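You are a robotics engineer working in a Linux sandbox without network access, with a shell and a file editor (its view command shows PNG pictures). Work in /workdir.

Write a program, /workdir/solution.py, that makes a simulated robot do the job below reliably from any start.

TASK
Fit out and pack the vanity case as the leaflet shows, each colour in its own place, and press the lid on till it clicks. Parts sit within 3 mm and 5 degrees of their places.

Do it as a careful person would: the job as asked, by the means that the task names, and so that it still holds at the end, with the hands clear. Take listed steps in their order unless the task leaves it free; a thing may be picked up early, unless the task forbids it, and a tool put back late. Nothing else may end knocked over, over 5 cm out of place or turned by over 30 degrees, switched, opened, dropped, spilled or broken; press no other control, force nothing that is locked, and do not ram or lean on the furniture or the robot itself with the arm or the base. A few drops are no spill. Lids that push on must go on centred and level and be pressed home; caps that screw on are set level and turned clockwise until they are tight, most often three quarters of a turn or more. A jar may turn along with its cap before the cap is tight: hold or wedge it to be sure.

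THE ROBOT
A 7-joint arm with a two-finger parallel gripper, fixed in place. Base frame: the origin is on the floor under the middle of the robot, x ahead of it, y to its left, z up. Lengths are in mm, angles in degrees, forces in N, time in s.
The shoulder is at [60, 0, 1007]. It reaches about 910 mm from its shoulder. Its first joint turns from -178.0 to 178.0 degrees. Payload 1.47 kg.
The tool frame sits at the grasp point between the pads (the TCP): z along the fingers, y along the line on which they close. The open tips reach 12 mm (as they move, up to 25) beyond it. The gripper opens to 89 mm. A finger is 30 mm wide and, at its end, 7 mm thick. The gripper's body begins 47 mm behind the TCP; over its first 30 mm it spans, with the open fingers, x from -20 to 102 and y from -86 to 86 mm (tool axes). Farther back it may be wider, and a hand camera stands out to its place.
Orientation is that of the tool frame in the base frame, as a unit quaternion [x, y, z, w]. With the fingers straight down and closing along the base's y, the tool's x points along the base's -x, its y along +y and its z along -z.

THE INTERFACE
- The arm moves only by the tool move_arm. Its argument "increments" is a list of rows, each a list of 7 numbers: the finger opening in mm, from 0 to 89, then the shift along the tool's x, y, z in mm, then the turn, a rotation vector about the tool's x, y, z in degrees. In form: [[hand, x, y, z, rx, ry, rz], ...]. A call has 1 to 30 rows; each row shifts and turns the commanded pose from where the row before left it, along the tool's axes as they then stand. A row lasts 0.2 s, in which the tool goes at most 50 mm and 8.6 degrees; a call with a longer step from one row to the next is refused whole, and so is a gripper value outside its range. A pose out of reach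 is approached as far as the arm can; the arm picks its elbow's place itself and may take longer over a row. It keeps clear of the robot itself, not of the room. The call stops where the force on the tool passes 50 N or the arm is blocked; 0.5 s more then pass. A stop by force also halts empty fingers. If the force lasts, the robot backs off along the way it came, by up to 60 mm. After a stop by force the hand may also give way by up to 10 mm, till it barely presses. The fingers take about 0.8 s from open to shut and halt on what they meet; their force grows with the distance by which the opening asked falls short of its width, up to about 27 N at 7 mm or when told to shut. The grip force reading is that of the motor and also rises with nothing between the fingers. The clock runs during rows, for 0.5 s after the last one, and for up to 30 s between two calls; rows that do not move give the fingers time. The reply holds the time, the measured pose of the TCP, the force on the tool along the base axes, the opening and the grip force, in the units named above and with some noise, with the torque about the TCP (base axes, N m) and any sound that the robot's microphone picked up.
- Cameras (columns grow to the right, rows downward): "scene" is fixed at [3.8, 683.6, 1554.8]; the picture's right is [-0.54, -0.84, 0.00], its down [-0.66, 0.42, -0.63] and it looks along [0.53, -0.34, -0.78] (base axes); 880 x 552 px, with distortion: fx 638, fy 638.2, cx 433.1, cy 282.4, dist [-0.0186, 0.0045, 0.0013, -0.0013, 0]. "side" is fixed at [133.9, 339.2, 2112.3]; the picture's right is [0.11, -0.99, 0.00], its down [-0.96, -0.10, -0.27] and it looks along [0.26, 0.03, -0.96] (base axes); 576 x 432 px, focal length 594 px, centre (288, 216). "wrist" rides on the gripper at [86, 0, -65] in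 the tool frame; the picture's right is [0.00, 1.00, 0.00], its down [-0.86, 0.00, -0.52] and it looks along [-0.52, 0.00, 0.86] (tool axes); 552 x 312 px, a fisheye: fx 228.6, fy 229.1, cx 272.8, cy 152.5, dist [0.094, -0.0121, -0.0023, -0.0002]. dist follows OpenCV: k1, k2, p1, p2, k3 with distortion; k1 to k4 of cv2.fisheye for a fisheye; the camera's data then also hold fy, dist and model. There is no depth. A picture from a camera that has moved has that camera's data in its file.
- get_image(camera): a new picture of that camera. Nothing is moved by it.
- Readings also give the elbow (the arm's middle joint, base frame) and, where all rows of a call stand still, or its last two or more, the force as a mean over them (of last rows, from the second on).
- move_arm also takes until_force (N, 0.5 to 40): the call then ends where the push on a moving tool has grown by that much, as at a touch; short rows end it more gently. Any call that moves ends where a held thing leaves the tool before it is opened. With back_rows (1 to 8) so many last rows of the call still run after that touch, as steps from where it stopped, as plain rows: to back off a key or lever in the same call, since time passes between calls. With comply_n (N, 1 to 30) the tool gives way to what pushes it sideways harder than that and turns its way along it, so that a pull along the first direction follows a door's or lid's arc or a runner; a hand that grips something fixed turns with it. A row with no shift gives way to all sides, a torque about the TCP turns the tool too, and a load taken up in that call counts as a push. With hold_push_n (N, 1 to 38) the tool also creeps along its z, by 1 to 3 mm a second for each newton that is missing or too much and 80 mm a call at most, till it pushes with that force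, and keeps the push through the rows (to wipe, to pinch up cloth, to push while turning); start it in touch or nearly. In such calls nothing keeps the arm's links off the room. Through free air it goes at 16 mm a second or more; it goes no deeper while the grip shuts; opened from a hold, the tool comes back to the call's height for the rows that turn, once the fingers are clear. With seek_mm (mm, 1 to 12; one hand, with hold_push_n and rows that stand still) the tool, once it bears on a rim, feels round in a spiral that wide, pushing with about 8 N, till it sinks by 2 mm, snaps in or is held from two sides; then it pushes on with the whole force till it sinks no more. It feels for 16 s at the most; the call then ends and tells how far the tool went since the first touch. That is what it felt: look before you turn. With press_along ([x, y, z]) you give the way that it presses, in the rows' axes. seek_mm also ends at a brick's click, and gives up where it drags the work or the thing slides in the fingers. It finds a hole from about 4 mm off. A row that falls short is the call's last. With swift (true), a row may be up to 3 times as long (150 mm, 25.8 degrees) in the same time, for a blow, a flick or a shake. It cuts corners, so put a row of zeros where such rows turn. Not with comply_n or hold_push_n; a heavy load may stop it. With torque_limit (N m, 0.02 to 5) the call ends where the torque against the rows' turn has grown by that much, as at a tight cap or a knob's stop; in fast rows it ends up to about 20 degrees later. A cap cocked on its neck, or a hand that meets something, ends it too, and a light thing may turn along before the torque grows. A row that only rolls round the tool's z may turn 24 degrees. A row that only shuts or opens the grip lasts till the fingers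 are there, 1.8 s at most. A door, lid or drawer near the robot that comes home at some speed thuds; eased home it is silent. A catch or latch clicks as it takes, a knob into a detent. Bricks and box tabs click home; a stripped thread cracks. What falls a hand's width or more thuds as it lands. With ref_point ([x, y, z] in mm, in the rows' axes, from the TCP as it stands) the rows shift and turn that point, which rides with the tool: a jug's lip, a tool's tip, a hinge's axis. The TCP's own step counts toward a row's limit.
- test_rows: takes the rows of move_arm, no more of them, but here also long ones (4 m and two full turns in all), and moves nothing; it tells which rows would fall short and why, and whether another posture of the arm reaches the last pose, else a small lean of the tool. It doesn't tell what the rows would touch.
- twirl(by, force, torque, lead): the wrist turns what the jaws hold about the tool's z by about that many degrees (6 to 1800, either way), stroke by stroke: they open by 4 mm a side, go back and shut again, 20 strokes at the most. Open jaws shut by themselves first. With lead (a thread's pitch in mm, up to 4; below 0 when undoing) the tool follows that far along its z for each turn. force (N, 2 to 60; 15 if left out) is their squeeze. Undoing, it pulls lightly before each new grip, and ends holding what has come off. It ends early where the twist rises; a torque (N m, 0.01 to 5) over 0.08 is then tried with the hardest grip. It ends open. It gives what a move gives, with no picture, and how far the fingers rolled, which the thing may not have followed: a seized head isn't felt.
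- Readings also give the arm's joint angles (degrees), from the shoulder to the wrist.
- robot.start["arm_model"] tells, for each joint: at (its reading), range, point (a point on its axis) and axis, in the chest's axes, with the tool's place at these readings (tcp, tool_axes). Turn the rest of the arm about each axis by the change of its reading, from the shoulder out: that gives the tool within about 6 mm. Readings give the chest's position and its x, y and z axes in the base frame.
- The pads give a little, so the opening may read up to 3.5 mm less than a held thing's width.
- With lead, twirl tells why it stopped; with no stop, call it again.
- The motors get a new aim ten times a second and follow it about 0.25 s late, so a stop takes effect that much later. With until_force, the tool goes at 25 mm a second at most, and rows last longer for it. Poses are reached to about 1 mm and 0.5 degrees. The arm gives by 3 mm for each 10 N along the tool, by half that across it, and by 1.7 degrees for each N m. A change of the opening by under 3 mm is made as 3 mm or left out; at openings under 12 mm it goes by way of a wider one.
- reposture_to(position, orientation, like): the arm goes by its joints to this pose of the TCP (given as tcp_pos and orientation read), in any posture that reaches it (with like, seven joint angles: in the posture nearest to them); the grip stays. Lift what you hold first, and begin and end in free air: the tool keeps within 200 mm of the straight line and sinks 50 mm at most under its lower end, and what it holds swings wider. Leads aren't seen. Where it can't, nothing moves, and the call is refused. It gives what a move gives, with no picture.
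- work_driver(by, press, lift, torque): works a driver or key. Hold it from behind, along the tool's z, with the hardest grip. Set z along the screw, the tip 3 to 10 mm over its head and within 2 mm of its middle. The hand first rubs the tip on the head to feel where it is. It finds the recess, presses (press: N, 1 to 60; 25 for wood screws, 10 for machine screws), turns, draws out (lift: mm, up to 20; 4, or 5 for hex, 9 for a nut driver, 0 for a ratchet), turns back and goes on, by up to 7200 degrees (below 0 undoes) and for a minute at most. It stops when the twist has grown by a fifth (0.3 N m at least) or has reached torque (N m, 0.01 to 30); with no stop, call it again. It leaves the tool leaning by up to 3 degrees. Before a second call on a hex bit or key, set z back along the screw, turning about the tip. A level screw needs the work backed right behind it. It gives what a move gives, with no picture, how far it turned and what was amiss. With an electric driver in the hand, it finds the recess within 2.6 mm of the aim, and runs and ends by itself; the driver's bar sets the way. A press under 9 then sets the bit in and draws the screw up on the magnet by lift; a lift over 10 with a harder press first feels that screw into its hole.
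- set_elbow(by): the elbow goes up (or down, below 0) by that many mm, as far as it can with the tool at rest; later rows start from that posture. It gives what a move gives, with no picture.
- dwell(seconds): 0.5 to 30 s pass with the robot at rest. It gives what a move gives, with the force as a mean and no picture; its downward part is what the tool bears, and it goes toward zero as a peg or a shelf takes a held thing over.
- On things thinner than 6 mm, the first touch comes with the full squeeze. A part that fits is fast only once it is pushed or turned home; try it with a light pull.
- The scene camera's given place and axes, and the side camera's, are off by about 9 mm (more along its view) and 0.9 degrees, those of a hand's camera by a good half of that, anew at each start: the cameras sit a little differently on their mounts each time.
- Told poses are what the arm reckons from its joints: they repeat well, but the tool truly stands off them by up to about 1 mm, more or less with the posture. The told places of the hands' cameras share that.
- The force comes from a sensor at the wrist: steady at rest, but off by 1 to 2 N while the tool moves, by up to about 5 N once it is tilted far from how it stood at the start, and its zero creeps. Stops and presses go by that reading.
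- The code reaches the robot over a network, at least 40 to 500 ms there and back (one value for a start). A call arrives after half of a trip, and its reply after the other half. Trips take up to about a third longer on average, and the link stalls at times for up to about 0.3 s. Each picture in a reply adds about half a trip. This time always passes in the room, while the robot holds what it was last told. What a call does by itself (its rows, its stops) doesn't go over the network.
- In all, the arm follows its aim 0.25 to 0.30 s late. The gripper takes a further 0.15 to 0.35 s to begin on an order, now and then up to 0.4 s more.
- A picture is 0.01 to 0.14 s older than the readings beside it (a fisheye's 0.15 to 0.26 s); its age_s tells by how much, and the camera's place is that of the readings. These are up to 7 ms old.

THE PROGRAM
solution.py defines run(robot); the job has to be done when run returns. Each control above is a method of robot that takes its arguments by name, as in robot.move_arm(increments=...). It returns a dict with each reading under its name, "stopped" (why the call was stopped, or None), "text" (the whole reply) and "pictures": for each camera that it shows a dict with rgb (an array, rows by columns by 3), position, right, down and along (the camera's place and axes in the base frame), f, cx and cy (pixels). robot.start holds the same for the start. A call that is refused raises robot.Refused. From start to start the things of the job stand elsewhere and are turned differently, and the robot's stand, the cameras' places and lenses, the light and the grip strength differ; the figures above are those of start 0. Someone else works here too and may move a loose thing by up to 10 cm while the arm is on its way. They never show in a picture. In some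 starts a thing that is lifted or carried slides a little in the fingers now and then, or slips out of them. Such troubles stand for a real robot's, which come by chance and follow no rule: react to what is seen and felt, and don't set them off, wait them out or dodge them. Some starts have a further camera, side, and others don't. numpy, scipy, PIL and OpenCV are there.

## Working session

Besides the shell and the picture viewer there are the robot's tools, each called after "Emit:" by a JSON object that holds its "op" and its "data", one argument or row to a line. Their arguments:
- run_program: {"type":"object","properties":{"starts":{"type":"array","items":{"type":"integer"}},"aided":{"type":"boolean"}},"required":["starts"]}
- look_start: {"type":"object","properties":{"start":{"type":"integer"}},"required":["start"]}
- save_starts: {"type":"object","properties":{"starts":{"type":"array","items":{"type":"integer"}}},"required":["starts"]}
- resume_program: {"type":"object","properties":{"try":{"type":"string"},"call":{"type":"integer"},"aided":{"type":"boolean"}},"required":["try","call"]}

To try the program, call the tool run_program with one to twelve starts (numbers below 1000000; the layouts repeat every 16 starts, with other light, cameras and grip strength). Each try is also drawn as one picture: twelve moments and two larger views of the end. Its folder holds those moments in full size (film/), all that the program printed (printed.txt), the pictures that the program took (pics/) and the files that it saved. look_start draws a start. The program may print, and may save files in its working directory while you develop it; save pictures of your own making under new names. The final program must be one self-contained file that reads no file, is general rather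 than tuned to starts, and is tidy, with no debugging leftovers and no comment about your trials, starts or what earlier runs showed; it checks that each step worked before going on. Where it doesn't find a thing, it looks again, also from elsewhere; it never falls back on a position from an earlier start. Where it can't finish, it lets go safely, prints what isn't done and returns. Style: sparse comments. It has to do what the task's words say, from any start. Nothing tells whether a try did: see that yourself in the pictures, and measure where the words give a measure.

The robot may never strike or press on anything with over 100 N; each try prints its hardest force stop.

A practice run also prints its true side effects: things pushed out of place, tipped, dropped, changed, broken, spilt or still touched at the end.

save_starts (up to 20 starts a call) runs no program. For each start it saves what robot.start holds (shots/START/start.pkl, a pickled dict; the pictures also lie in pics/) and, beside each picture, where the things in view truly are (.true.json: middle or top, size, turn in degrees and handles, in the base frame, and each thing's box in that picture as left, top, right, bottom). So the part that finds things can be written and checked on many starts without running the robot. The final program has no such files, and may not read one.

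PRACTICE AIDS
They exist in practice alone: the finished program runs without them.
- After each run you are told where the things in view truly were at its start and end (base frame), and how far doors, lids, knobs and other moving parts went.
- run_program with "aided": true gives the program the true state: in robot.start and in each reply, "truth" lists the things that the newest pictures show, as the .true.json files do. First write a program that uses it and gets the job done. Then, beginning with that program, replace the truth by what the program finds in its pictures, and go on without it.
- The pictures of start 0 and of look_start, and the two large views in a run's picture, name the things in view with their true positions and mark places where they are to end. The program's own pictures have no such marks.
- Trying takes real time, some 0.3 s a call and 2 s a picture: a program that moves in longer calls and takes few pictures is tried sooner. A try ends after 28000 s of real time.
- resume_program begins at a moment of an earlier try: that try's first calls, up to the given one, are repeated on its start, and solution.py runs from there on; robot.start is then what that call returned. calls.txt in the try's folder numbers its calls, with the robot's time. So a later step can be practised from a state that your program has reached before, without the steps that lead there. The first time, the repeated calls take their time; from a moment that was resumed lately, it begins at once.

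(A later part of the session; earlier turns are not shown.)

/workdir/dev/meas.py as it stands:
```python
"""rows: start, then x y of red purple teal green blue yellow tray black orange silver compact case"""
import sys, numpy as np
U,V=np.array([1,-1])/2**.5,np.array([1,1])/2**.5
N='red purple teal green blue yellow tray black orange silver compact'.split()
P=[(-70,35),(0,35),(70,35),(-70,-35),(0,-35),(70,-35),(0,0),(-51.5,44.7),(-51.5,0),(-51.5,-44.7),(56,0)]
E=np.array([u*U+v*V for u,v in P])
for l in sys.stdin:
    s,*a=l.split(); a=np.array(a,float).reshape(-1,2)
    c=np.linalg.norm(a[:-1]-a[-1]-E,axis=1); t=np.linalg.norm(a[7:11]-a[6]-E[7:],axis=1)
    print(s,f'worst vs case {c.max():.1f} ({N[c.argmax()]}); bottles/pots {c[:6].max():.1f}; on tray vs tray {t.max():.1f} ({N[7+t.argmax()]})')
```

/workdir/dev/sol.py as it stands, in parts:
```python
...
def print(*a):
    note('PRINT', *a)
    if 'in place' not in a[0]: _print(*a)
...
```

Emit:
{"op": "run_program", "data": {
  "starts": [230,231,232,233,234,235,236,237,238,239,240,241]
}}

```text
start 230: the program ran to its end; ended at 1109 s after 527 calls; force stops 0; side effects: none; picture: runs/039_start230/film.png
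truly, at the start (base frame, mm): long divider middle [372.0, 230.0, 778.0], turned -45.0 degrees; short divider middle [289.0, 257.0, 778.0], turned -45.0 degrees; short divider middle [399.0, 147.0, 778.0], turned -45.0 degrees; red mini polish bottle middle [20.0, 407.0, 767.0], turned -92.0 degrees; purple mini polish bottle middle [100.0, 373.0, 785.0], turned -167.0 degrees; teal mini polish bottle middle [186.0, 415.0, 785.0], turned 164.0 degrees; green travel pot middle [219.0, 264.0, 782.0], turned -46.0 degrees; blue travel pot middle [44.0, 483.0, 759.0], turned -136.0 degrees; yellow travel pot middle [296.0, 172.0, 782.0], turned -18.0 degrees; lift-out tray middle [296.0, 511.0, 775.0], turned -45.0 degrees; black square lipstick middle [356.0, 106.0, 768.0], turned -145.0 degrees; orange square lipstick middle [548.0, 52.0, 768.0], turned 65.0 degrees; silver square lipstick middle [541.0, -134.0, 750.0], turned 136.0 degrees; bronzer compact middle [597.0, -9.0, 766.0], turned -160.0 degrees; vanity case lid middle [752.0, 123.0, 789.0], turned -133.0 degrees; vanity case work board middle [414.0, 273.0, 755.0], turned -45.0 degrees
truly, at the end (base frame, mm): long divider middle [457.0, 314.0, 783.0], turned -45.0 degrees; short divider middle [433.0, 339.0, 783.0], turned -135.0 degrees; red mini polish bottle middle [433.0, 388.0, 790.0], turned -114.0 degrees; purple mini polish bottle middle [482.0, 339.0, 790.0], turned -176.0 degrees; teal mini polish bottle middle [530.0, 289.0, 790.0], turned 158.0 degrees; green travel pot middle [383.0, 339.0, 787.0], turned 55.0 degrees; blue travel pot middle [433.0, 289.0, 787.0], turned 114.0 degrees; yellow travel pot middle [482.0, 240.0, 787.0], turned 11.0 degrees; lift-out tray middle [457.0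, 314.0, 837.0], turned -45.0 degrees; black square lipstick middle [453.0, 381.0, 834.0], turned -45.0 degrees; orange square lipstick middle [422.0, 350.0, 834.0], turned -45.0 degrees; silver square lipstick middle [389.0, 318.0, 834.0], turned -45.0 degrees; bronzer compact middle [498.0, 275.0, 832.0], turned -5.0 degrees; vanity case lid middle [457.0, 315.0, 863.0], turned 135.0 degrees; vanity case middle [457.0, 315.0, 793.0], turned -45.0 degrees; vanity case work board middle [414.0, 273.0, 755.0], turned -45.0 degrees
silver lipstick: it has moved
silver lipstick: it has moved
The case is packed and its lid has clicked home.

start 231: the program ran to its end; ended at 977 s after 495 calls; force stops 0; side effects: none; picture: runs/039_start231/film.png
truly, at the start (base frame, mm): long divider middle [549.0, 195.0, 778.0], turned -45.0 degrees; short divider middle [465.0, 222.0, 778.0], turned -45.0 degrees; short divider middle [576.0, 112.0, 778.0], turned -45.0 degrees; red mini polish bottle middle [431.0, 135.0, 767.0], turned 121.0 degrees; purple mini polish bottle middle [354.0, 368.0, 785.0], turned 134.0 degrees; teal mini polish bottle middle [313.0, 472.0, 785.0], turned -85.0 degrees; green travel pot middle [452.0, 293.0, 782.0], turned 134.0 degrees; blue travel pot middle [197.0, 415.0, 760.0], turned -133.0 degrees; yellow travel pot middle [366.0, 286.0, 782.0], turned -69.0 degrees; lift-out tray middle [473.0, 476.0, 775.0], turned -45.0 degrees; black square lipstick middle [624.0, -80.0, 750.0], turned 135.0 degrees; orange square lipstick middle [738.0, -147.0, 764.0], turned -40.0 degrees; silver square lipstick middle [727.0, 44.0, 768.0], turned 109.0 degrees; bronzer compact middle [781.0, -86.0, 766.0], turned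 -13.0 degrees; vanity case lid middle [829.0, 119.0, 793.0], turned -45.0 degrees; vanity case work board middle [591.0, 237.0, 755.0], turned -45.0 degrees
truly, at the end (base frame, mm): long divider middle [633.0, 280.0, 783.0], turned -45.0 degrees; short divider middle [608.0, 305.0, 783.0], turned 45.0 degrees; short divider middle [657.0, 256.0, 783.0], turned 45.0 degrees; red mini polish bottle middle [609.0, 355.0, 790.0], turned 96.0 degrees; purple mini polish bottle middle [658.0, 306.0, 790.0], turned 35.0 degrees; teal mini polish bottle middle [706.0, 255.0, 790.0], turned 19.0 degrees; green travel pot middle [558.0, 306.0, 787.0], turned 60.0 degrees; blue travel pot middle [609.0, 255.0, 787.0], turned 115.0 degrees; yellow travel pot middle [658.0, 206.0, 787.0], turned -9.0 degrees; lift-out tray middle [633.0, 280.0, 837.0], turned -45.0 degrees; black square lipstick middle [628.0, 349.0, 834.0], turned -45.0 degrees; orange square lipstick middle [595.0, 317.0, 834.0], turned -45.0 degrees; silver square lipstick middle [565.0, 285.0, 834.0], turned -45.0 degrees; bronzer compact middle [673.0, 241.0, 832.0], turned -15.0 degrees; vanity case lid middle [633.0, 280.0, 863.0], turned -45.0 degrees; vanity case middle [633.0, 280.0, 793.0], turned -45.0 degrees
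The case is packed and its lid has clicked home.

start 232: the program ran to its end; ended at 1352 s after 609 calls; force stops 0; side effects: none; picture: runs/039_start232/film.png
truly, at the start (base frame, mm): long divider middle [549.0, 266.0, 778.0], turned -45.0 degrees; short divider middle [465.0, 293.0, 778.0], turned -45.0 degrees; short divider middle [576.0, 182.0, 778.0], turned -45.0 degrees; red mini polish bottle middle [378.0, 495.0, 785.0], turned 165.0 degrees; purple mini polish bottle middle [586.0, 544.0, 785.0], turned -76.0 degrees; teal mini polish bottle middle [391.0, 309.0, 785.0], turned -150.0 degrees; green travel pot middle [365.0, 358.0, 782.0], turned -45.0 degrees; blue travel pot middle [189.0, 481.0, 759.0], turned -137.0 degrees; yellow travel pot middle [300.0, 515.0, 782.0], turned 106.0 degrees; lift-out tray middle [427.0, 595.0, 775.0], turned 136.0 degrees; black square lipstick middle [800.0, 69.0, 768.0], turned 127.0 degrees; orange square lipstick middle [748.0, -2.0, 768.0], turned -53.0 degrees; silver square lipstick middle [733.0, 199.0, 768.0], turned 7.0 degrees; bronzer compact middle [634.0, 32.0, 766.0], turned 96.0 degrees; vanity case lid middle [899.0, 176.0, 790.0], turned 42.0 degrees
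truly, at the end (base frame, mm): long divider middle [633.0, 350.0, 783.0], turned -45.0 degrees; short divider middle [608.0, 374.0, 783.0], turned 45.0 degrees; short divider middle [657.0, 325.0, 783.0], turned 45.0 degrees; red mini polish bottle middle [608.0, 424.0, 790.0], turned 26.0 degrees; purple mini polish bottle middle [658.0, 373.0, 790.0], turned -146.0 degrees; teal mini polish bottle middle [707.0, 325.0, 790.0], turned -108.0 degrees; green travel pot middle [558.0, 375.0, 787.0], turned -62.0 degrees; yellow travel pot middle [658.0, 276.0, 787.0], turned -158.0 degrees; lift-out tray middle [633.0, 350.0, 837.0], turned -45.0 degrees; black square lipstick middle [629.0, 418.0, 834.0], turned -46.0 degrees; orange square lipstick middle [596.0, 385.0, 834.0], turned -45.0 degrees; silver square lipstick middle [565.0, 354.0, 834.0], turned -45.0 degrees; bronzer compact middle [673.0, 310.0, 832.0], turned 89.0 degrees; vanity case lid middle [633.0, 350.0, 863.0], turned -45.0 degrees; vanity case middle [633.0, 350.0, 793.0], turned -45.0 degrees; vanity case work board middle [591.0, 308.0, 755.0], turned -45.0 degrees
right short divider: it has slid in the fingers
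red bottle: the arm stopped: stopped in row 11: the held thing left the tool; the commanded pose is now the measured one
The case is packed and its lid has clicked home.

start 233: the program ran to its end; ended at 1206 s after 526 calls; force stops 0; side effects: none; picture: runs/039_start233/film.png
truly, at the start (base frame, mm): long divider middle [549.0, 195.0, 778.0], turned -45.0 degrees; short divider middle [465.0, 222.0, 778.0], turned -45.0 degrees; short divider middle [576.0, 112.0, 778.0], turned -45.0 degrees; red mini polish bottle middle [413.0, 218.0, 785.0], turned 64.0 degrees; purple mini polish bottle middle [477.0, 132.0, 785.0], turned -135.0 degrees; teal mini polish bottle middle [297.0, 295.0, 785.0], turned -176.0 degrees; green travel pot middle [257.0, 482.0, 759.0], turned -134.0 degrees; blue travel pot middle [189.0, 417.0, 759.0], turned 46.0 degrees; yellow travel pot middle [406.0, 346.0, 782.0], turned 10.0 degrees; lift-out tray middle [473.0, 476.0, 775.0], turned -45.0 degrees; black square lipstick middle [614.0, -12.0, 768.0], turned 49.0 degrees; orange square lipstick middle [675.0, -133.0, 750.0], turned -42.0 degrees; silver square lipstick middle [720.0, 44.0, 768.0], turned 134.0 degrees; bronzer compact middle [533.0, 65.0, 766.0], turned -10.0 degrees; vanity case lid middle [829.0, 119.0, 793.0], turned -45.0 degrees; vanity case work board middle [591.0, 237.0, 755.0], turned -45.0 degrees
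truly, at the end (base frame, mm): long divider middle [633.0, 279.0, 783.0], turned -45.0 degrees; short divider middle [608.0, 304.0, 783.0], turned 45.0 degrees; short divider middle [657.0, 255.0, 783.0], turned 45.0 degrees; red mini polish bottle middle [607.0, 353.0, 790.0], turned 105.0 degrees; purple mini polish bottle middle [657.0, 304.0, 790.0], turned -112.0 degrees; green travel pot middle [559.0, 304.0, 787.0], turned -135.0 degrees; blue travel pot middle [608.0, 253.0, 787.0], turned 36.0 degrees; yellow travel pot middle [657.0, 205.0, 787.0], turned 27.0 degrees; lift-out tray middle [633.0, 281.0, 837.0], turned -45.0 degrees; black square lipstick middle [627.0, 348.0, 834.0], turned -45.0 degrees; orange square lipstick middle [595.0, 316.0, 834.0], turned -45.0 degrees; silver square lipstick middle [562.0, 286.0, 834.0], turned -45.0 degrees; bronzer compact middle [672.0, 242.0, 832.0], turned -75.0 degrees; vanity case lid middle [633.0, 280.0, 863.0], turned -45.0 degrees; vanity case middle [633.0, 280.0, 793.0], turned -45.0 degrees; vanity case work board middle [591.0, 237.0, 755.0], turned -45.0 degrees
orange lipstick: the arm stopped: stopped in row 5: the held thing left the tool; the commanded pose is now the measured one
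lid: the arm stopped: stopped in row 10: the held thing left the tool; the commanded pose is now the measured one
The case is packed and its lid has clicked home.

start 234: the program ran to its end; ended at 1057 s after 502 calls; force stops 0; side effects: none; picture: runs/039_start234/film.png
truly, at the start (base frame, mm): long divider middle [549.0, 266.0, 778.0], turned -45.0 degrees; short divider middle [465.0, 293.0, 778.0], turned -45.0 degrees; short divider middle [576.0, 182.0, 778.0], turned -45.0 degrees; red mini polish bottle middle [527.0, 514.0, 785.0], turned 31.0 degrees; purple mini polish bottle middle [383.0, 296.0, 785.0], turned -176.0 degrees; teal mini polish bottle middle [319.0, 510.0, 785.0], turned -45.0 degrees; green travel pot middle [371.0, 376.0, 782.0], turned -1.0 degrees; blue travel pot middle [478.0, 468.0, 782.0], turned 99.0 degrees; yellow travel pot middle [271.0, 391.0, 782.0], turned -64.0 degrees; lift-out tray middle [432.0, 613.0, 775.0], turned -138.0 degrees; black square lipstick middle [681.0, 163.0, 768.0], turned 127.0 degrees; orange square lipstick middle [717.0, -50.0, 768.0], turned -66.0 degrees; silver square lipstick middle [548.0, 64.0, 750.0], turned 133.0 degrees; bronzer compact middle [670.0, 36.0, 766.0], turned -132.0 degrees; vanity case lid middle [829.0, 190.0, 793.0], turned -45.0 degrees; vanity case work board middle [591.0, 308.0, 755.0], turned -45.0 degrees
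truly, at the end (base frame, mm): long divider middle [633.0, 350.0, 783.0], turned -45.0 degrees; short divider middle [608.0, 375.0, 783.0], turned 45.0 degrees; short divider middle [657.0, 325.0, 783.0], turned 45.0 degrees; red mini polish bottle middle [607.0, 425.0, 790.0], turned -83.0 degrees; purple mini polish bottle middle [658.0, 375.0, 790.0], turned 172.0 degrees; teal mini polish bottle middle [706.0, 326.0, 790.0], turned -71.0 degrees; green travel pot middle [558.0, 375.0, 787.0], turned 114.0 degrees; blue travel pot middle [609.0, 326.0, 787.0], turned 12.0 degrees; yellow travel pot middle [658.0, 276.0, 787.0], turned -117.0 degrees; lift-out tray middle [632.0, 350.0, 837.0], turned -45.0 degrees; black square lipstick middle [627.0, 418.0, 834.0], turned -45.0 degrees; orange square lipstick middle [596.0, 386.0, 834.0], turned -45.0 degrees; silver square lipstick middle [564.0, 355.0, 834.0], turned -45.0 degrees; bronzer compact middle [670.0, 311.0, 832.0], turned 42.0 degrees; vanity case lid middle [633.0, 350.0, 863.0], turned -45.0 degrees; vanity case middle [633.0, 350.0, 793.0], turned -45.0 degrees
teal bottle: the fingers did not close on it as planned
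The case is packed and its lid has clicked home.

start 235: the program ran to its end; ended at 957 s after 489 calls; force stops 0; side effects: none; picture: runs/039_start235/film.png
truly, at the start (base frame, mm): long divider middle [513.0, 301.0, 778.0], turned -45.0 degrees; short divider middle [430.0, 328.0, 778.0], turned -45.0 degrees; short divider middle [540.0, 218.0, 778.0], turned -45.0 degrees; red mini polish bottle middle [415.0, 245.0, 785.0], turned -31.0 degrees; purple mini polish bottle middle [370.0, 487.0, 785.0], turned 120.0 degrees; teal mini polish bottle middle [228.0, 484.0, 785.0], turned 168.0 degrees; green travel pot middle [277.0, 529.0, 782.0], turned -14.0 degrees; blue travel pot middle [392.0, 305.0, 782.0], turned 169.0 degrees; yellow travel pot middle [316.0, 419.0, 782.0], turned -96.0 degrees; lift-out tray middle [438.0, 582.0, 775.0], turned -45.0 degrees; black square lipstick middle [690.0, -28.0, 768.0], turned -49.0 degrees; orange square lipstick middle [467.0, 216.0, 768.0], turned 51.0 degrees; silver square lipstick middle [518.0, 111.0, 750.0], turned 134.0 degrees; bronzer compact middle [656.0, 136.0, 766.0], turned -4.0 degrees; vanity case lid middle [852.0, 177.0, 793.0], turned 128.0 degrees; vanity case work board middle [556.0, 344.0, 755.0], turned -45.0 degrees
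truly, at the end (base frame, mm): long divider middle [598.0, 386.0, 783.0], turned -45.0 degrees; short divider middle [573.0, 411.0, 783.0], turned -135.0 degrees; short divider middle [622.0, 361.0, 783.0], turned 45.0 degrees; red mini polish bottle middle [573.0, 460.0, 790.0], turned 11.0 degrees; purple mini polish bottle middle [622.0, 409.0, 790.0], turned 137.0 degrees; teal mini polish bottle middle [672.0, 361.0, 790.0], turned 53.0 degrees; green travel pot middle [525.0, 411.0, 787.0], turned -133.0 degrees; blue travel pot middle [573.0, 362.0, 787.0], turned 139.0 degrees; yellow travel pot middle [622.0, 311.0, 787.0], turned -75.0 degrees; lift-out tray middle [597.0, 386.0, 837.0], turned -45.0 degrees; black square lipstick middle [593.0, 454.0, 834.0], turned -45.0 degrees; orange square lipstick middle [562.0, 423.0, 834.0], turned -46.0 degrees; silver square lipstick middle [528.0, 392.0, 834.0], turned -46.0 degrees; bronzer compact middle [637.0, 345.0, 832.0], turned 35.0 degrees; vanity case lid middle [597.0, 386.0, 863.0], turned 134.0 degrees; vanity case middle [597.0, 386.0, 793.0], turned -45.0 degrees
teal bottle: the fingers did not close on it as planned
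The case is packed and its lid has clicked home.

start 236: the program ran to its end; ended at 1109 s after 542 calls; force stops 0; side effects: none; picture: runs/039_start236/film.png
truly, at the start (base frame, mm): long divider middle [584.0, 230.0, 778.0], turned -45.0 degrees; short divider middle [501.0, 257.0, 778.0], turned -45.0 degrees; short divider middle [611.0, 147.0, 778.0], turned -45.0 degrees; red mini polish bottle middle [463.0, 206.0, 785.0], turned 116.0 degrees; purple mini polish bottle middle [471.0, 393.0, 785.0], turned -85.0 degrees; teal mini polish bottle middle [359.0, 458.0, 785.0], turned 6.0 degrees; green travel pot middle [399.0, 404.0, 782.0], turned 55.0 degrees; blue travel pot middle [301.0, 421.0, 782.0], turned -45.0 degrees; yellow travel pot middle [357.0, 313.0, 782.0], turned -90.0 degrees; lift-out tray middle [494.0, 534.0, 775.0], turned -50.0 degrees; black square lipstick middle [618.0, 51.0, 768.0], turned 165.0 degrees; orange square lipstick middle [853.0, -15.0, 768.0], turned -19.0 degrees; silver square lipstick middle [706.0, 14.0, 768.0], turned 87.0 degrees; bronzer compact middle [531.0, 106.0, 760.0], turned 119.0 degrees; vanity case lid middle [865.0, 155.0, 793.0], turned -45.0 degrees; vanity case work board middle [627.0, 273.0, 755.0], turned -45.0 degrees
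truly, at the end (base frame, mm): long divider middle [669.0, 314.0, 783.0], turned -45.0 degrees; short divider middle [644.0, 339.0, 783.0], turned 45.0 degrees; short divider middle [694.0, 290.0, 783.0], turned 45.0 degrees; red mini polish bottle middle [644.0, 389.0, 790.0], turned -164.0 degrees; purple mini polish bottle middle [694.0, 339.0, 790.0], turned 166.0 degrees; teal mini polish bottle middle [743.0, 289.0, 790.0], turned 22.0 degrees; green travel pot middle [595.0, 339.0, 787.0], turned 57.0 degrees; blue travel pot middle [645.0, 289.0, 787.0], turned -79.0 degrees; yellow travel pot middle [694.0, 240.0, 787.0], turned -71.0 degrees; lift-out tray middle [669.0, 314.0, 837.0], turned -45.0 degrees; black square lipstick middle [663.0, 382.0, 834.0], turned -46.0 degrees; orange square lipstick middle [633.0, 349.0, 834.0], turned -46.0 degrees; silver square lipstick middle [602.0, 318.0, 834.0], turned -45.0 degrees; bronzer compact middle [707.0, 273.0, 832.0], turned 29.0 degrees; vanity case lid middle [669.0, 314.0, 863.0], turned -45.0 degrees; vanity case middle [669.0, 314.0, 793.0], turned -45.0 degrees
The case is packed and its lid has clicked home.

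start 237: the program ran to its end; ended at 997 s after 505 calls; force stops 0; side effects: none; picture: runs/039_start237/film.png
truly, at the start (base frame, mm): long divider middle [407.0, 195.0, 778.0], turned -45.0 degrees; short divider middle [324.0, 222.0, 778.0], turned -45.0 degrees; short divider middle [434.0, 112.0, 778.0], turned -45.0 degrees; red mini polish bottle middle [201.0, 280.0, 785.0], turned 137.0 degrees; purple mini polish bottle middle [291.0, 355.0, 785.0], turned -11.0 degrees; teal mini polish bottle middle [190.0, 359.0, 785.0], turned -54.0 degrees; green travel pot middle [267.0, 191.0, 782.0], turned -128.0 degrees; blue travel pot middle [60.0, 431.0, 759.0], turned -125.0 degrees; yellow travel pot middle [246.0, 392.0, 782.0], turned 44.0 degrees; lift-out tray middle [332.0, 476.0, 775.0], turned -45.0 degrees; black square lipstick middle [424.0, 14.0, 766.0], turned 62.0 degrees; orange square lipstick middle [337.0, 136.0, 768.0], turned -139.0 degrees; silver square lipstick middle [581.0, 109.0, 768.0], turned 35.0 degrees; bronzer compact middle [615.0, -74.0, 766.0], turned 88.0 degrees; vanity case lid middle [743.0, 5.0, 792.0], turned 133.0 degrees; vanity case middle [492.0, 280.0, 793.0], turned -45.0 degrees
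truly, at the end (base frame, mm): long divider middle [492.0, 279.0, 783.0], turned -45.0 degrees; short divider middle [467.0, 303.0, 783.0], turned 45.0 degrees; short divider middle [516.0, 254.0, 783.0], turned 45.0 degrees; red mini polish bottle middle [467.0, 353.0, 790.0], turned 69.0 degrees; purple mini polish bottle middle [516.0, 303.0, 790.0], turned -77.0 degrees; teal mini polish bottle middle [566.0, 254.0, 790.0], turned -60.0 degrees; green travel pot middle [417.0, 304.0, 787.0], turned -174.0 degrees; blue travel pot middle [468.0, 254.0, 787.0], turned 170.0 degrees; yellow travel pot middle [517.0, 204.0, 787.0], turned -53.0 degrees; lift-out tray middle [492.0, 278.0, 837.0], turned -45.0 degrees; black square lipstick middle [486.0, 347.0, 834.0], turned -45.0 degrees; orange square lipstick middle [454.0, 314.0, 834.0], turned -45.0 degrees; silver square lipstick middle [424.0, 283.0, 834.0], turned -45.0 degrees; bronzer compact middle [532.0, 239.0, 832.0], turned -116.0 degrees; vanity case lid middle [492.0, 279.0, 863.0], turned 135.0 degrees; vanity case middle [492.0, 279.0, 793.0], turned -45.0 degrees
The case is packed and its lid has clicked home.

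start 238: the program ran to its end; ended at 1116 s after 513 calls; force stops 0; side effects: none; picture: runs/039_start238/film.png
truly, at the start (base frame, mm): long divider middle [407.0, 266.0, 778.0], turned -45.0 degrees; short divider middle [324.0, 293.0, 778.0], turned -45.0 degrees; short divider middle [434.0, 182.0, 778.0], turned -45.0 degrees; red mini polish bottle middle [345.0, 502.0, 785.0], turned 3.0 degrees; purple mini polish bottle middle [419.0, 527.0, 785.0], turned 108.0 degrees; teal mini polish bottle middle [177.0, 510.0, 785.0], turned -45.0 degrees; green travel pot middle [339.0, 405.0, 782.0], turned 123.0 degrees; blue travel pot middle [158.0, 376.0, 782.0], turned -156.0 degrees; yellow travel pot middle [252.0, 283.0, 782.0], turned 145.0 degrees; lift-out tray middle [272.0, 620.0, 775.0], turned 40.0 degrees; black square lipstick middle [454.0, 69.0, 768.0], turned -105.0 degrees; orange square lipstick middle [576.0, 193.0, 768.0], turned 88.0 degrees; silver square lipstick middle [669.0, 280.0, 768.0], turned -93.0 degrees; bronzer compact middle [657.0, 25.0, 766.0], turned -133.0 degrees; vanity case lid middle [777.0, 142.0, 789.0], turned 47.0 degrees
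truly, at the end (base frame, mm): long divider middle [492.0, 350.0, 783.0], turned -45.0 degrees; short divider middle [468.0, 375.0, 783.0], turned -135.0 degrees; short divider middle [517.0, 325.0, 783.0], turned 45.0 degrees; red mini polish bottle middle [466.0, 424.0, 790.0], turned 15.0 degrees; purple mini polish bottle middle [517.0, 375.0, 790.0], turned 121.0 degrees; teal mini polish bottle middle [566.0, 325.0, 790.0], turned 172.0 degrees; green travel pot middle [417.0, 375.0, 787.0], turned 14.0 degrees; blue travel pot middle [468.0, 324.0, 787.0], turned -116.0 degrees; yellow travel pot middle [516.0, 276.0, 787.0], turned 93.0 degrees; lift-out tray middle [492.0, 349.0, 837.0], turned -45.0 degrees; black square lipstick middle [487.0, 417.0, 834.0], turned -45.0 degrees; orange square lipstick middle [457.0, 386.0, 834.0], turned -45.0 degrees; silver square lipstick middle [425.0, 355.0, 834.0], turned -45.0 degrees; bronzer compact middle [533.0, 310.0, 832.0], turned -159.0 degrees; vanity case lid middle [492.0, 350.0, 863.0], turned -45.0 degrees; vanity case middle [492.0, 350.0, 793.0], turned -45.0 degrees
blue pot: it has moved
black lipstick: it has moved
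The case is packed and its lid has clicked home.

start 239: the program ran to its end; ended at 1152 s after 563 calls; force stops 0; side effects: none; picture: runs/039_start239/film.png
truly, at the start (base frame, mm): long divider middle [549.0, 337.0, 778.0], turned -45.0 degrees; short divider middle [465.0, 363.0, 778.0], turned -45.0 degrees; short divider middle [576.0, 253.0, 778.0], turned -45.0 degrees; red mini polish bottle middle [368.0, 531.0, 785.0], turned -45.0 degrees; purple mini polish bottle middle [450.0, 477.0, 785.0], turned -39.0 degrees; teal mini polish bottle middle [329.0, 463.0, 785.0], turned 7.0 degrees; green travel pot middle [412.0, 332.0, 782.0], turned -152.0 degrees; blue travel pot middle [366.0, 399.0, 782.0], turned 137.0 degrees; yellow travel pot middle [209.0, 581.0, 759.0], turned 47.0 degrees; lift-out tray middle [446.0, 653.0, 775.0], turned 147.0 degrees; black square lipstick middle [496.0, 250.0, 768.0], turned 88.0 degrees; orange square lipstick middle [647.0, 112.0, 768.0], turned -70.0 degrees; silver square lipstick middle [573.0, 163.0, 768.0], turned 118.0 degrees; bronzer compact middle [785.0, 36.0, 760.0], turned 12.0 degrees; vanity case lid middle [791.0, 226.0, 793.0], turned -50.0 degrees
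truly, at the end (base frame, mm): long divider middle [634.0, 420.0, 783.0], turned -45.0 degrees; short divider middle [609.0, 445.0, 783.0], turned 45.0 degrees; short divider middle [658.0, 395.0, 783.0], turned 45.0 degrees; red mini polish bottle middle [610.0, 495.0, 790.0], turned 34.0 degrees; purple mini polish bottle middle [659.0, 444.0, 790.0], turned -19.0 degrees; teal mini polish bottle middle [708.0, 395.0, 790.0], turned 23.0 degrees; green travel pot middle [561.0, 445.0, 787.0], turned 82.0 degrees; blue travel pot middle [610.0, 395.0, 787.0], turned -118.0 degrees; yellow travel pot middle [660.0, 346.0, 787.0], turned 45.0 degrees; lift-out tray middle [634.0, 420.0, 837.0], turned -45.0 degrees; black square lipstick middle [629.0, 487.0, 834.0], turned -45.0 degrees; orange square lipstick middle [597.0, 456.0, 834.0], turned -45.0 degrees; silver square lipstick middle [567.0, 424.0, 834.0], turned -46.0 degrees; bronzer compact middle [674.0, 380.0, 832.0], turned 42.0 degrees; vanity case lid middle [633.0, 420.0, 863.0], turned -45.0 degrees; vanity case middle [633.0, 420.0, 793.0], turned -45.0 degrees
The case is packed and its lid has clicked home.

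start 240: the program ran to its end; ended at 1049 s after 529 calls; force stops 0; side effects: none; picture: runs/039_start240/film.png
truly, at the start (base frame, mm): long divider middle [549.0, 336.0, 778.0], turned -45.0 degrees; short divider middle [465.0, 363.0, 778.0], turned -45.0 degrees; short divider middle [576.0, 253.0, 778.0], turned -45.0 degrees; red mini polish bottle middle [344.0, 457.0, 785.0], turned -35.0 degrees; purple mini polish bottle middle [301.0, 584.0, 785.0], turned 46.0 degrees; teal mini polish bottle middle [366.0, 559.0, 785.0], turned 15.0 degrees; green travel pot middle [465.0, 283.0, 782.0], turned -152.0 degrees; blue travel pot middle [235.0, 503.0, 782.0], turned 58.0 degrees; yellow travel pot middle [402.0, 337.0, 782.0], turned 87.0 degrees; lift-out tray middle [473.0, 617.0, 775.0], turned -45.0 degrees; black square lipstick middle [648.0, 131.0, 768.0], turned -47.0 degrees; orange square lipstick middle [688.0, 210.0, 768.0], turned 3.0 degrees; silver square lipstick middle [582.0, 109.0, 750.0], turned -61.0 degrees; bronzer compact middle [742.0, 56.0, 766.0], turned 39.0 degrees; vanity case lid middle [829.0, 261.0, 793.0], turned -45.0 degrees; vanity case work board middle [591.0, 379.0, 755.0], turned -45.0 degrees
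truly, at the end (base frame, mm): long divider middle [634.0, 420.0, 783.0], turned -45.0 degrees; short divider middle [609.0, 445.0, 783.0], turned 45.0 degrees; short divider middle [658.0, 395.0, 783.0], turned 45.0 degrees; red mini polish bottle middle [609.0, 493.0, 790.0], turned 43.0 degrees; purple mini polish bottle middle [659.0, 444.0, 790.0], turned 68.0 degrees; teal mini polish bottle middle [708.0, 395.0, 790.0], turned 57.0 degrees; green travel pot middle [559.0, 444.0, 787.0], turned -33.0 degrees; blue travel pot middle [609.0, 396.0, 787.0], turned 19.0 degrees; yellow travel pot middle [659.0, 345.0, 787.0], turned -132.0 degrees; lift-out tray middle [633.0, 420.0, 837.0], turned -45.0 degrees; black square lipstick middle [628.0, 486.0, 834.0], turned -45.0 degrees; orange square lipstick middle [596.0, 455.0, 834.0], turned -45.0 degrees; silver square lipstick middle [565.0, 426.0, 834.0], turned -45.0 degrees; bronzer compact middle [672.0, 379.0, 832.0], turned 123.0 degrees; vanity case lid middle [633.0, 421.0, 863.0], turned -45.0 degrees; vanity case middle [633.0, 421.0, 793.0], turned -45.0 degrees
The case is packed and its lid has clicked home.

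start 241: the program ran to its end; ended at 936 s after 476 calls; force stops 0; side effects: none; picture: runs/039_start241/film.png
truly, at the start (base frame, mm): long divider middle [513.0, 301.0, 778.0], turned -45.0 degrees; short divider middle [430.0, 328.0, 778.0], turned -45.0 degrees; short divider middle [540.0, 218.0, 778.0], turned -45.0 degrees; red mini polish bottle middle [313.0, 480.0, 785.0], turned 38.0 degrees; purple mini polish bottle middle [406.0, 423.0, 785.0], turned 133.0 degrees; teal mini polish bottle middle [266.0, 554.0, 785.0], turned 176.0 degrees; green travel pot middle [330.0, 393.0, 782.0], turned -45.0 degrees; blue travel pot middle [214.0, 481.0, 782.0], turned -15.0 degrees; yellow travel pot middle [280.0, 443.0, 782.0], turned -45.0 degrees; lift-out tray middle [438.0, 582.0, 775.0], turned -45.0 degrees; black square lipstick middle [428.0, 257.0, 768.0], turned 149.0 degrees; orange square lipstick middle [657.0, 206.0, 768.0], turned -43.0 degrees; silver square lipstick middle [602.0, 83.0, 768.0], turned 35.0 degrees; bronzer compact middle [780.0, 28.0, 759.0], turned 52.0 degrees; vanity case lid middle [794.0, 225.0, 793.0], turned -45.0 degrees
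truly, at the end (base frame, mm): long divider middle [598.0, 385.0, 783.0], turned -45.0 degrees; short divider middle [573.0, 410.0, 783.0], turned 45.0 degrees; short divider middle [623.0, 361.0, 783.0], turned 45.0 degrees; red mini polish bottle middle [573.0, 459.0, 790.0], turned 12.0 degrees; purple mini polish bottle middle [623.0, 410.0, 790.0], turned 51.0 degrees; teal mini polish bottle middle [673.0, 361.0, 790.0], turned 162.0 degrees; green travel pot middle [524.0, 411.0, 787.0], turned 66.0 degrees; blue travel pot middle [574.0, 360.0, 787.0], turned -7.0 degrees; yellow travel pot middle [623.0, 311.0, 787.0], turned -93.0 degrees; lift-out tray middle [598.0, 385.0, 837.0], turned -45.0 degrees; black square lipstick middle [594.0, 454.0, 834.0], turned -45.0 degrees; orange square lipstick middle [563.0, 420.0, 834.0], turned -45.0 degrees; silver square lipstick middle [530.0, 390.0, 834.0], turned -45.0 degrees; bronzer compact middle [638.0, 345.0, 832.0], turned -52.0 degrees; vanity case lid middle [598.0, 385.0, 863.0], turned -45.0 degrees; vanity case middle [598.0, 385.0, 793.0], turned -45.0 degrees
The case is packed and its lid has clicked home.
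```

```bash
cd /workdir; python3 dev/meas.py <<'EOF'
230 433 388 482 339 530 289 383 339 433 289 482 240 457 314 453 381 422 350 389 318 498 275 457 315
231 609 355 658 306 706 255 558 306 609 255 658 206 633 280 628 349 595 317 565 285 673 241 633 280
232 608 424 658 373 707 325 558 375 608.3 325.3 658 276 633 350 629 418 596 385 565 354 673 310 633 350
233 607 353 657 304 707.2 255.3 559 304 608 253 657 205 633 281 627 348 595 316 562 286 672 242 633 280
234 607 425 658 375 706 326 558 375 609 326 658 276 632 350 627 418 596 386 564 355 670 311 633 350
235 573 460 622 409 672 361 525 411 573 362 622 311 597 386 593 454 562 423 528 392 637 345 597 386
236 644 389 694 339 743 289 595 339 645 289 694 240 669 314 663 382 633 349 602 318 707 273 669 314
237 467 353 516 303 566 254 417 304 468 254 517 204 492 278 486 347 454 314 424 283 532 239 492 279
238 466 424 517 375 566 325 417 375 468 324 516 276 492 349 487 417 457 386 425 355 533 310 492 350
239 610 495 659 444 708 395 561 445 610 395 660 346 634 420 629 487 597 456 567 424 674 380 633 420
240 609 493 659 444 708 395 559 444 609 396 659 345 633 420 628 486 596 455 565 426 672 379 633 421
241 573 459 623 410 673 361 524 411 574 360 623 311 598 385 594 454 563 420 530 390 638 345 598 385
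EOF
grep "audit blue\|inspect blue" runs/039_start232/notes.txt; grep "audit teal\|inspect teal" runs/039_start233/notes.txt; grep -A22 "take lid" runs/039_start233/notes.txt | cut -c1-200 | head -60; grep "lipstick\|tray\|case " runs/039_start240/notes.txt | grep "inspect\|audit\|case" | tail -22
```

```text
230 worst vs case 2.2 (black); bottles/pots 1.8; on tray vs tray 1.5 (compact)
231 worst vs case 1.7 (orange); bottles/pots 1.5; on tray vs tray 1.7 (orange)
232 worst vs case 1.8 (purple); bottles/pots 1.8; on tray vs tray 1.5 (orange)
233 worst vs case 3.2 (silver); bottles/pots 2.3; on tray vs tray 3.0 (silver)
234 worst vs case 2.7 (compact); bottles/pots 1.5; on tray vs tray 1.7 (compact)
235 worst vs case 2.3 (green); bottles/pots 2.3; on tray vs tray 1.5 (silver)
236 worst vs case 2.1 (compact); bottles/pots 0.8; on tray vs tray 2.1 (compact)
237 worst vs case 2.1 (orange); bottles/pots 1.1; on tray vs tray 1.6 (orange)
238 worst vs case 1.5 (orange); bottles/pots 1.5; on tray vs tray 1.6 (silver)
239 worst vs case 2.3 (yellow); bottles/pots 2.3; on tray vs tray 1.3 (silver)
240 worst vs case 3.0 (black); bottles/pots 2.4; on tray vs tray 2.0 (black)
241 worst vs case 2.0 (orange); bottles/pots 1.3; on tray vs tray 2.0 (orange)
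 842.5 p74  inspect blue pot 0.56 1.13 242 [-0.01 -0.46  0.07] [0.47 0.01] 
 905.0 p82  audit blue pot 1.11 0.10 [ 0.06 -0.54  0.05]
 434.1 p37  inspect teal bottle 0.60 1.10 155 [-0.24 -1.45  0.05] [1.47 0.  ] 
 733.1 p68  audit teal bottle 1.32 0.45 [-0.56 -1.15  0.02]
1082.1 p104 take lid 11.90 [0.2  0.5  0.19] [0.7 1.9 0.3] [ 14.  61. -15.  53.  24.  51.  43.]
1082.1 p105 in hand 1.14 1.14 0.61 369 [-0.13  0.16  0.06] [ 0.17 -0.16 -0.13] 11.90 
1085.9 p105 REPLY stopped in row 10: the held thing left the tool; the commanded pose is now the measured one None 0.00 [823.7 116.4 944.9] False
1090.1 p105 PRINT lid: the arm stopped: stopped in row 10: the held thing left the tool; the commanded pose is now the measured one
1105.8 p107 locate lid [1.31 1.31 1.31] 
1105.8 p107 plan 1.17 (0.00 0.59 0.57 30 21)
1119.3 p108 recheck lid 1.38 0.77 525 0.69 
1127.5 p108 take lid 11.90 [ 0.25 -0.35 -0.06] [ 0.2  1.5 -0.2] [ 16.  61. -17.  53.  25.  51.  45.]
1127.5 p109 in hand 1.16 1.16 0.60 372 [0.05 0.2  0.12] [ 0.22 -0.12 -0.08] 11.90 
1139.2 p110 in hand 1.16 1.16 0.56 367 [-0.6   0.03  0.23] [-0.31  0.28  0.06] 11.90 
1139.2 p110 case loose 0.00 0
1139.2 p110 case 0.00 0 [-0.85 -0.58 -0.  ] 0.14
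1153.1 p110 feel -1 True 2.30 [-0.85  0.57 -2.4 ] [-0.06 -0.11 -0.07]
1155.0 p110 bear [-2.   0.5  3.2] [-0.21  0.08 -0.07] 
1156.5 p110 bear [-2.8 -0.1  4.3] [-0.18  0.09 -0.07] 
1158.0 p110 bear [-1.9 -0.1  4.9] [-0.17 -0.13 -0.06] 
1159.4 p110 bear [-2.5 -0.2  6.3] [-0.21 -0.1  -0.07] 
1161.1 p110 bear [-3.8 -0.7  8.8] [-0.25 -0.06 -0.07] 
1162.6 p110 bear [-2.4 -0.5  9.7] [-0.02  0.02 -0.05] 
1164.1 p110 bear [-1.8  0.6  9.3] [-0.04  0.04 -0.07] 
1165.5 p110 bear [-2.6  0.5 10.5] [-0.23 -0.01 -0.08] 
1167.2 p110 bear [-2.9 -0.9 13.6] [-0.07 -0.06 -0.06] 
1168.8 p110 bear [-3.4 -0.1 14.8] [-0.12 -0.04 -0.08] 
1170.2 p110 bear [-1.1  0.7 14.4] [-0.13 -0.01 -0.08] 
1171.7 p110 bear [-2.   0.3 15.2] [-0.31 -0.25 -0.08] 
1173.4 p110 bear [-3.2 -0.5 19.3] [-0.07  0.   -0.04] 
1174.9 p110 bear [-3.6 -0.5 20.5] [-0.12  0.03 -0.05] 
1176.3 p110 bear [-2.1 -0.2 20.1] [-0.15 -0.11 -0.04] 
1176.3 p110 REPLY None snap 11.90 [628.3 277.5 906.1] False
1177.8 p110 bear [-1.8 -0.3 19.9] [-0.08 -0.12 -0.06] snap
 772.8 p81  case 0.76 311 [ 0.18 -0.94  0.  ] -0.12
 794.3 p83  case 0.81 446 [ 0.43 -1.07  0.  ] -0.04
 794.3 p83  inspect silver lipstick 0.72 1.41 278 [-0.96  1.29  0.06] [1.62 0.18] 
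 816.1 p86  case 0.80 323 [ 0.61 -1.11  0.  ] -0.08
 837.7 p88  case 0.81 509 [ 0.39 -0.98  0.  ] -0.05
 837.7 p88  inspect orange lipstick 0.81 1.53 281 [ 0.25 -0.27  0.02] [0.37 0.03] 
 861.1 p91  case 0.79 354 [ 0.73 -0.64 -0.  ] -0.07
 882.0 p93  case 0.78 442 [ 0.51 -0.94 -0.  ] -0.01
 882.0 p93  inspect black lipstick 0.67 1.31 276 [ 1.16  1.47 -0.03] [1.88 0.5 ] 
 906.6 p96  case 0.79 444 [ 0.38 -0.78 -0.  ] -0.00
 906.6 p96  inspect black lipstick 0.71 1.36 279 [ 1.5   0.71 -0.01] [1.66 0.22] 
 932.1 p99  case 0.78 351 [ 0.37 -0.8  -0.  ] -0.04
 951.6 p101 case 0.76 438 [ 0.62 -0.8  -0.  ] -0.05
 959.7 p104 case 0.75 404 [ 0.43 -0.87 -0.  ] -0.03
 959.7 p104 audit silver lipstick 1.29 0.68 [-1.1   0.7   0.01]
 959.7 p104 audit orange lipstick 1.08 0.87 [ 0.26 -0.18  0.09]
 959.7 p104 audit black lipstick 1.27 0.54 [1.41 0.8  0.01]
 982.8 p107 case loose 0.00 0
 982.8 p107 case 0.00 0 [ 0.43 -0.87 -0.  ] -0.03
1045.3 p109 case loose 0.00 0
1045.3 p109 case 0.00 0 [ 0.43 -0.87 -0.  ] -0.03
1049.4 p109 PRINT The case is packed and its lid has clicked home.
```

```bash
cd /workdir; grep "lipstick\|tray\|case \|compact" runs/039_start233/notes.txt | grep "inspect\|audit\|case\|PRINT" | tail -32 | cut -c1-170; grep "inspect tray" runs/039_start240/notes.txt;  python3 - <<'EOF'
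import numpy as np
U,V=np.array([1,-1])/2**.5,np.array([1,1])/2**.5
for n,p,c in (('233 silver',(562,286),(633,280)),('233 tray',(633,281),(633,280)),('233 orange',(595,316),(633,280)),('233 black',(627,348),(633,280)),('233 compact',(672,242),(633,280)),('240 black',(628,486),(633,421)),('240 silver',(565,426),(633,421)),('240 orange',(596,455),(633,421)),('240 long div',(634,420),(633,421))):
    d=np.subtract(p,c); print(n,(d@U).round(1),(d@V).round(1))
EOF
```

```text
 783.9 p73  inspect tray 0.78 1.41 1025 [0.06 0.98 0.04] [1.02 0.12] 
 783.9 p73  PRINT tray: in place
 816.6 p76  case 0.67 320 [-1.   -0.66 -0.  ] -0.00
 841.6 p78  case 0.77 454 [-0.61 -0.98  0.  ] 0.01
 841.6 p78  inspect silver lipstick 0.73 1.42 268 [-1.65 -0.19  0.03] [1.66 0.09] 
 841.6 p78  PRINT silver lipstick: in place
 879.8 p81  PRINT orange lipstick: the arm stopped: stopped in row 5: the held thing left the tool; the commanded pose is now the measured one
 921.3 p86  case 0.76 313 [-0.95 -0.94  0.  ] -0.01
 950.2 p88  case 0.79 510 [-0.67 -0.87  0.  ] 0.06
 950.2 p88  inspect orange lipstick 0.79 1.50 266 [-0.29 -0.71  0.03] [0.77 0.14] 
 950.2 p88  PRINT orange lipstick: in place
 976.8 p91  case 0.76 333 [-0.73 -0.7  -0.  ] 0.05
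1001.2 p93  case 0.78 432 [-0.72 -0.8  -0.  ] 0.09
1001.2 p93  inspect black lipstick 0.65 1.25 269 [-0.12 -0.66 -0.03] [0.67 0.57] 
1001.2 p93  PRINT black lipstick: in place
1027.0 p96  case 0.73 342 [-0.34 -0.75 -0.  ] 0.04
1050.0 p98  case 0.71 440 [-0.78 -0.44 -0.  ] 0.13
1050.0 p98  inspect compact 0.43 1.11 255 [-0.48  0.73  0.96] [1.6 3. ] 
1050.0 p98  PRINT compact: in place
1059.8 p101 case 0.73 410 [-0.96 -0.55 -0.  ] 0.16
1059.8 p101 audit silver lipstick 1.30 0.61 [-1.77 -0.56  0.02]
1059.8 p101 audit orange lipstick 1.07 0.56 [-0.18 -0.85  0.07]
1059.8 p101 audit black lipstick 1.23 0.47 [-0.27 -0.71 -0.  ]
1059.8 p101 audit compact 1.28 3.72 [-1.4   0.97 -0.25]
1067.8 p103 case 0.71 442 [-0.85 -0.58 -0.  ] 0.14
1067.8 p103 inspect compact 0.43 1.10 252 [-0.81  1.05  0.09] [1.6  2.16] 
1067.8 p103 PRINT compact: in place
1139.2 p110 case loose 0.00 0
1139.2 p110 case 0.00 0 [-0.85 -0.58 -0.  ] 0.14
1200.4 p112 case loose 0.00 0
1200.4 p112 case 0.00 0 [-0.85 -0.58 -0.  ] 0.14
1205.4 p112 PRINT The case is packed and its lid has clicked home.
 700.4 p73  inspect tray 0.81 1.45 1031 [0.66 0.11 0.17] [0.71 0.15] 
233 silver -54.4 -46.0
233 tray -0.7 0.7
233 orange -52.3 -1.4
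233 black -52.3 43.8
233 compact 54.4 0.7
240 black -49.5 42.4
240 silver -51.6 -44.5
240 orange -50.2 -2.1
240 long div 1.4 0.0
```

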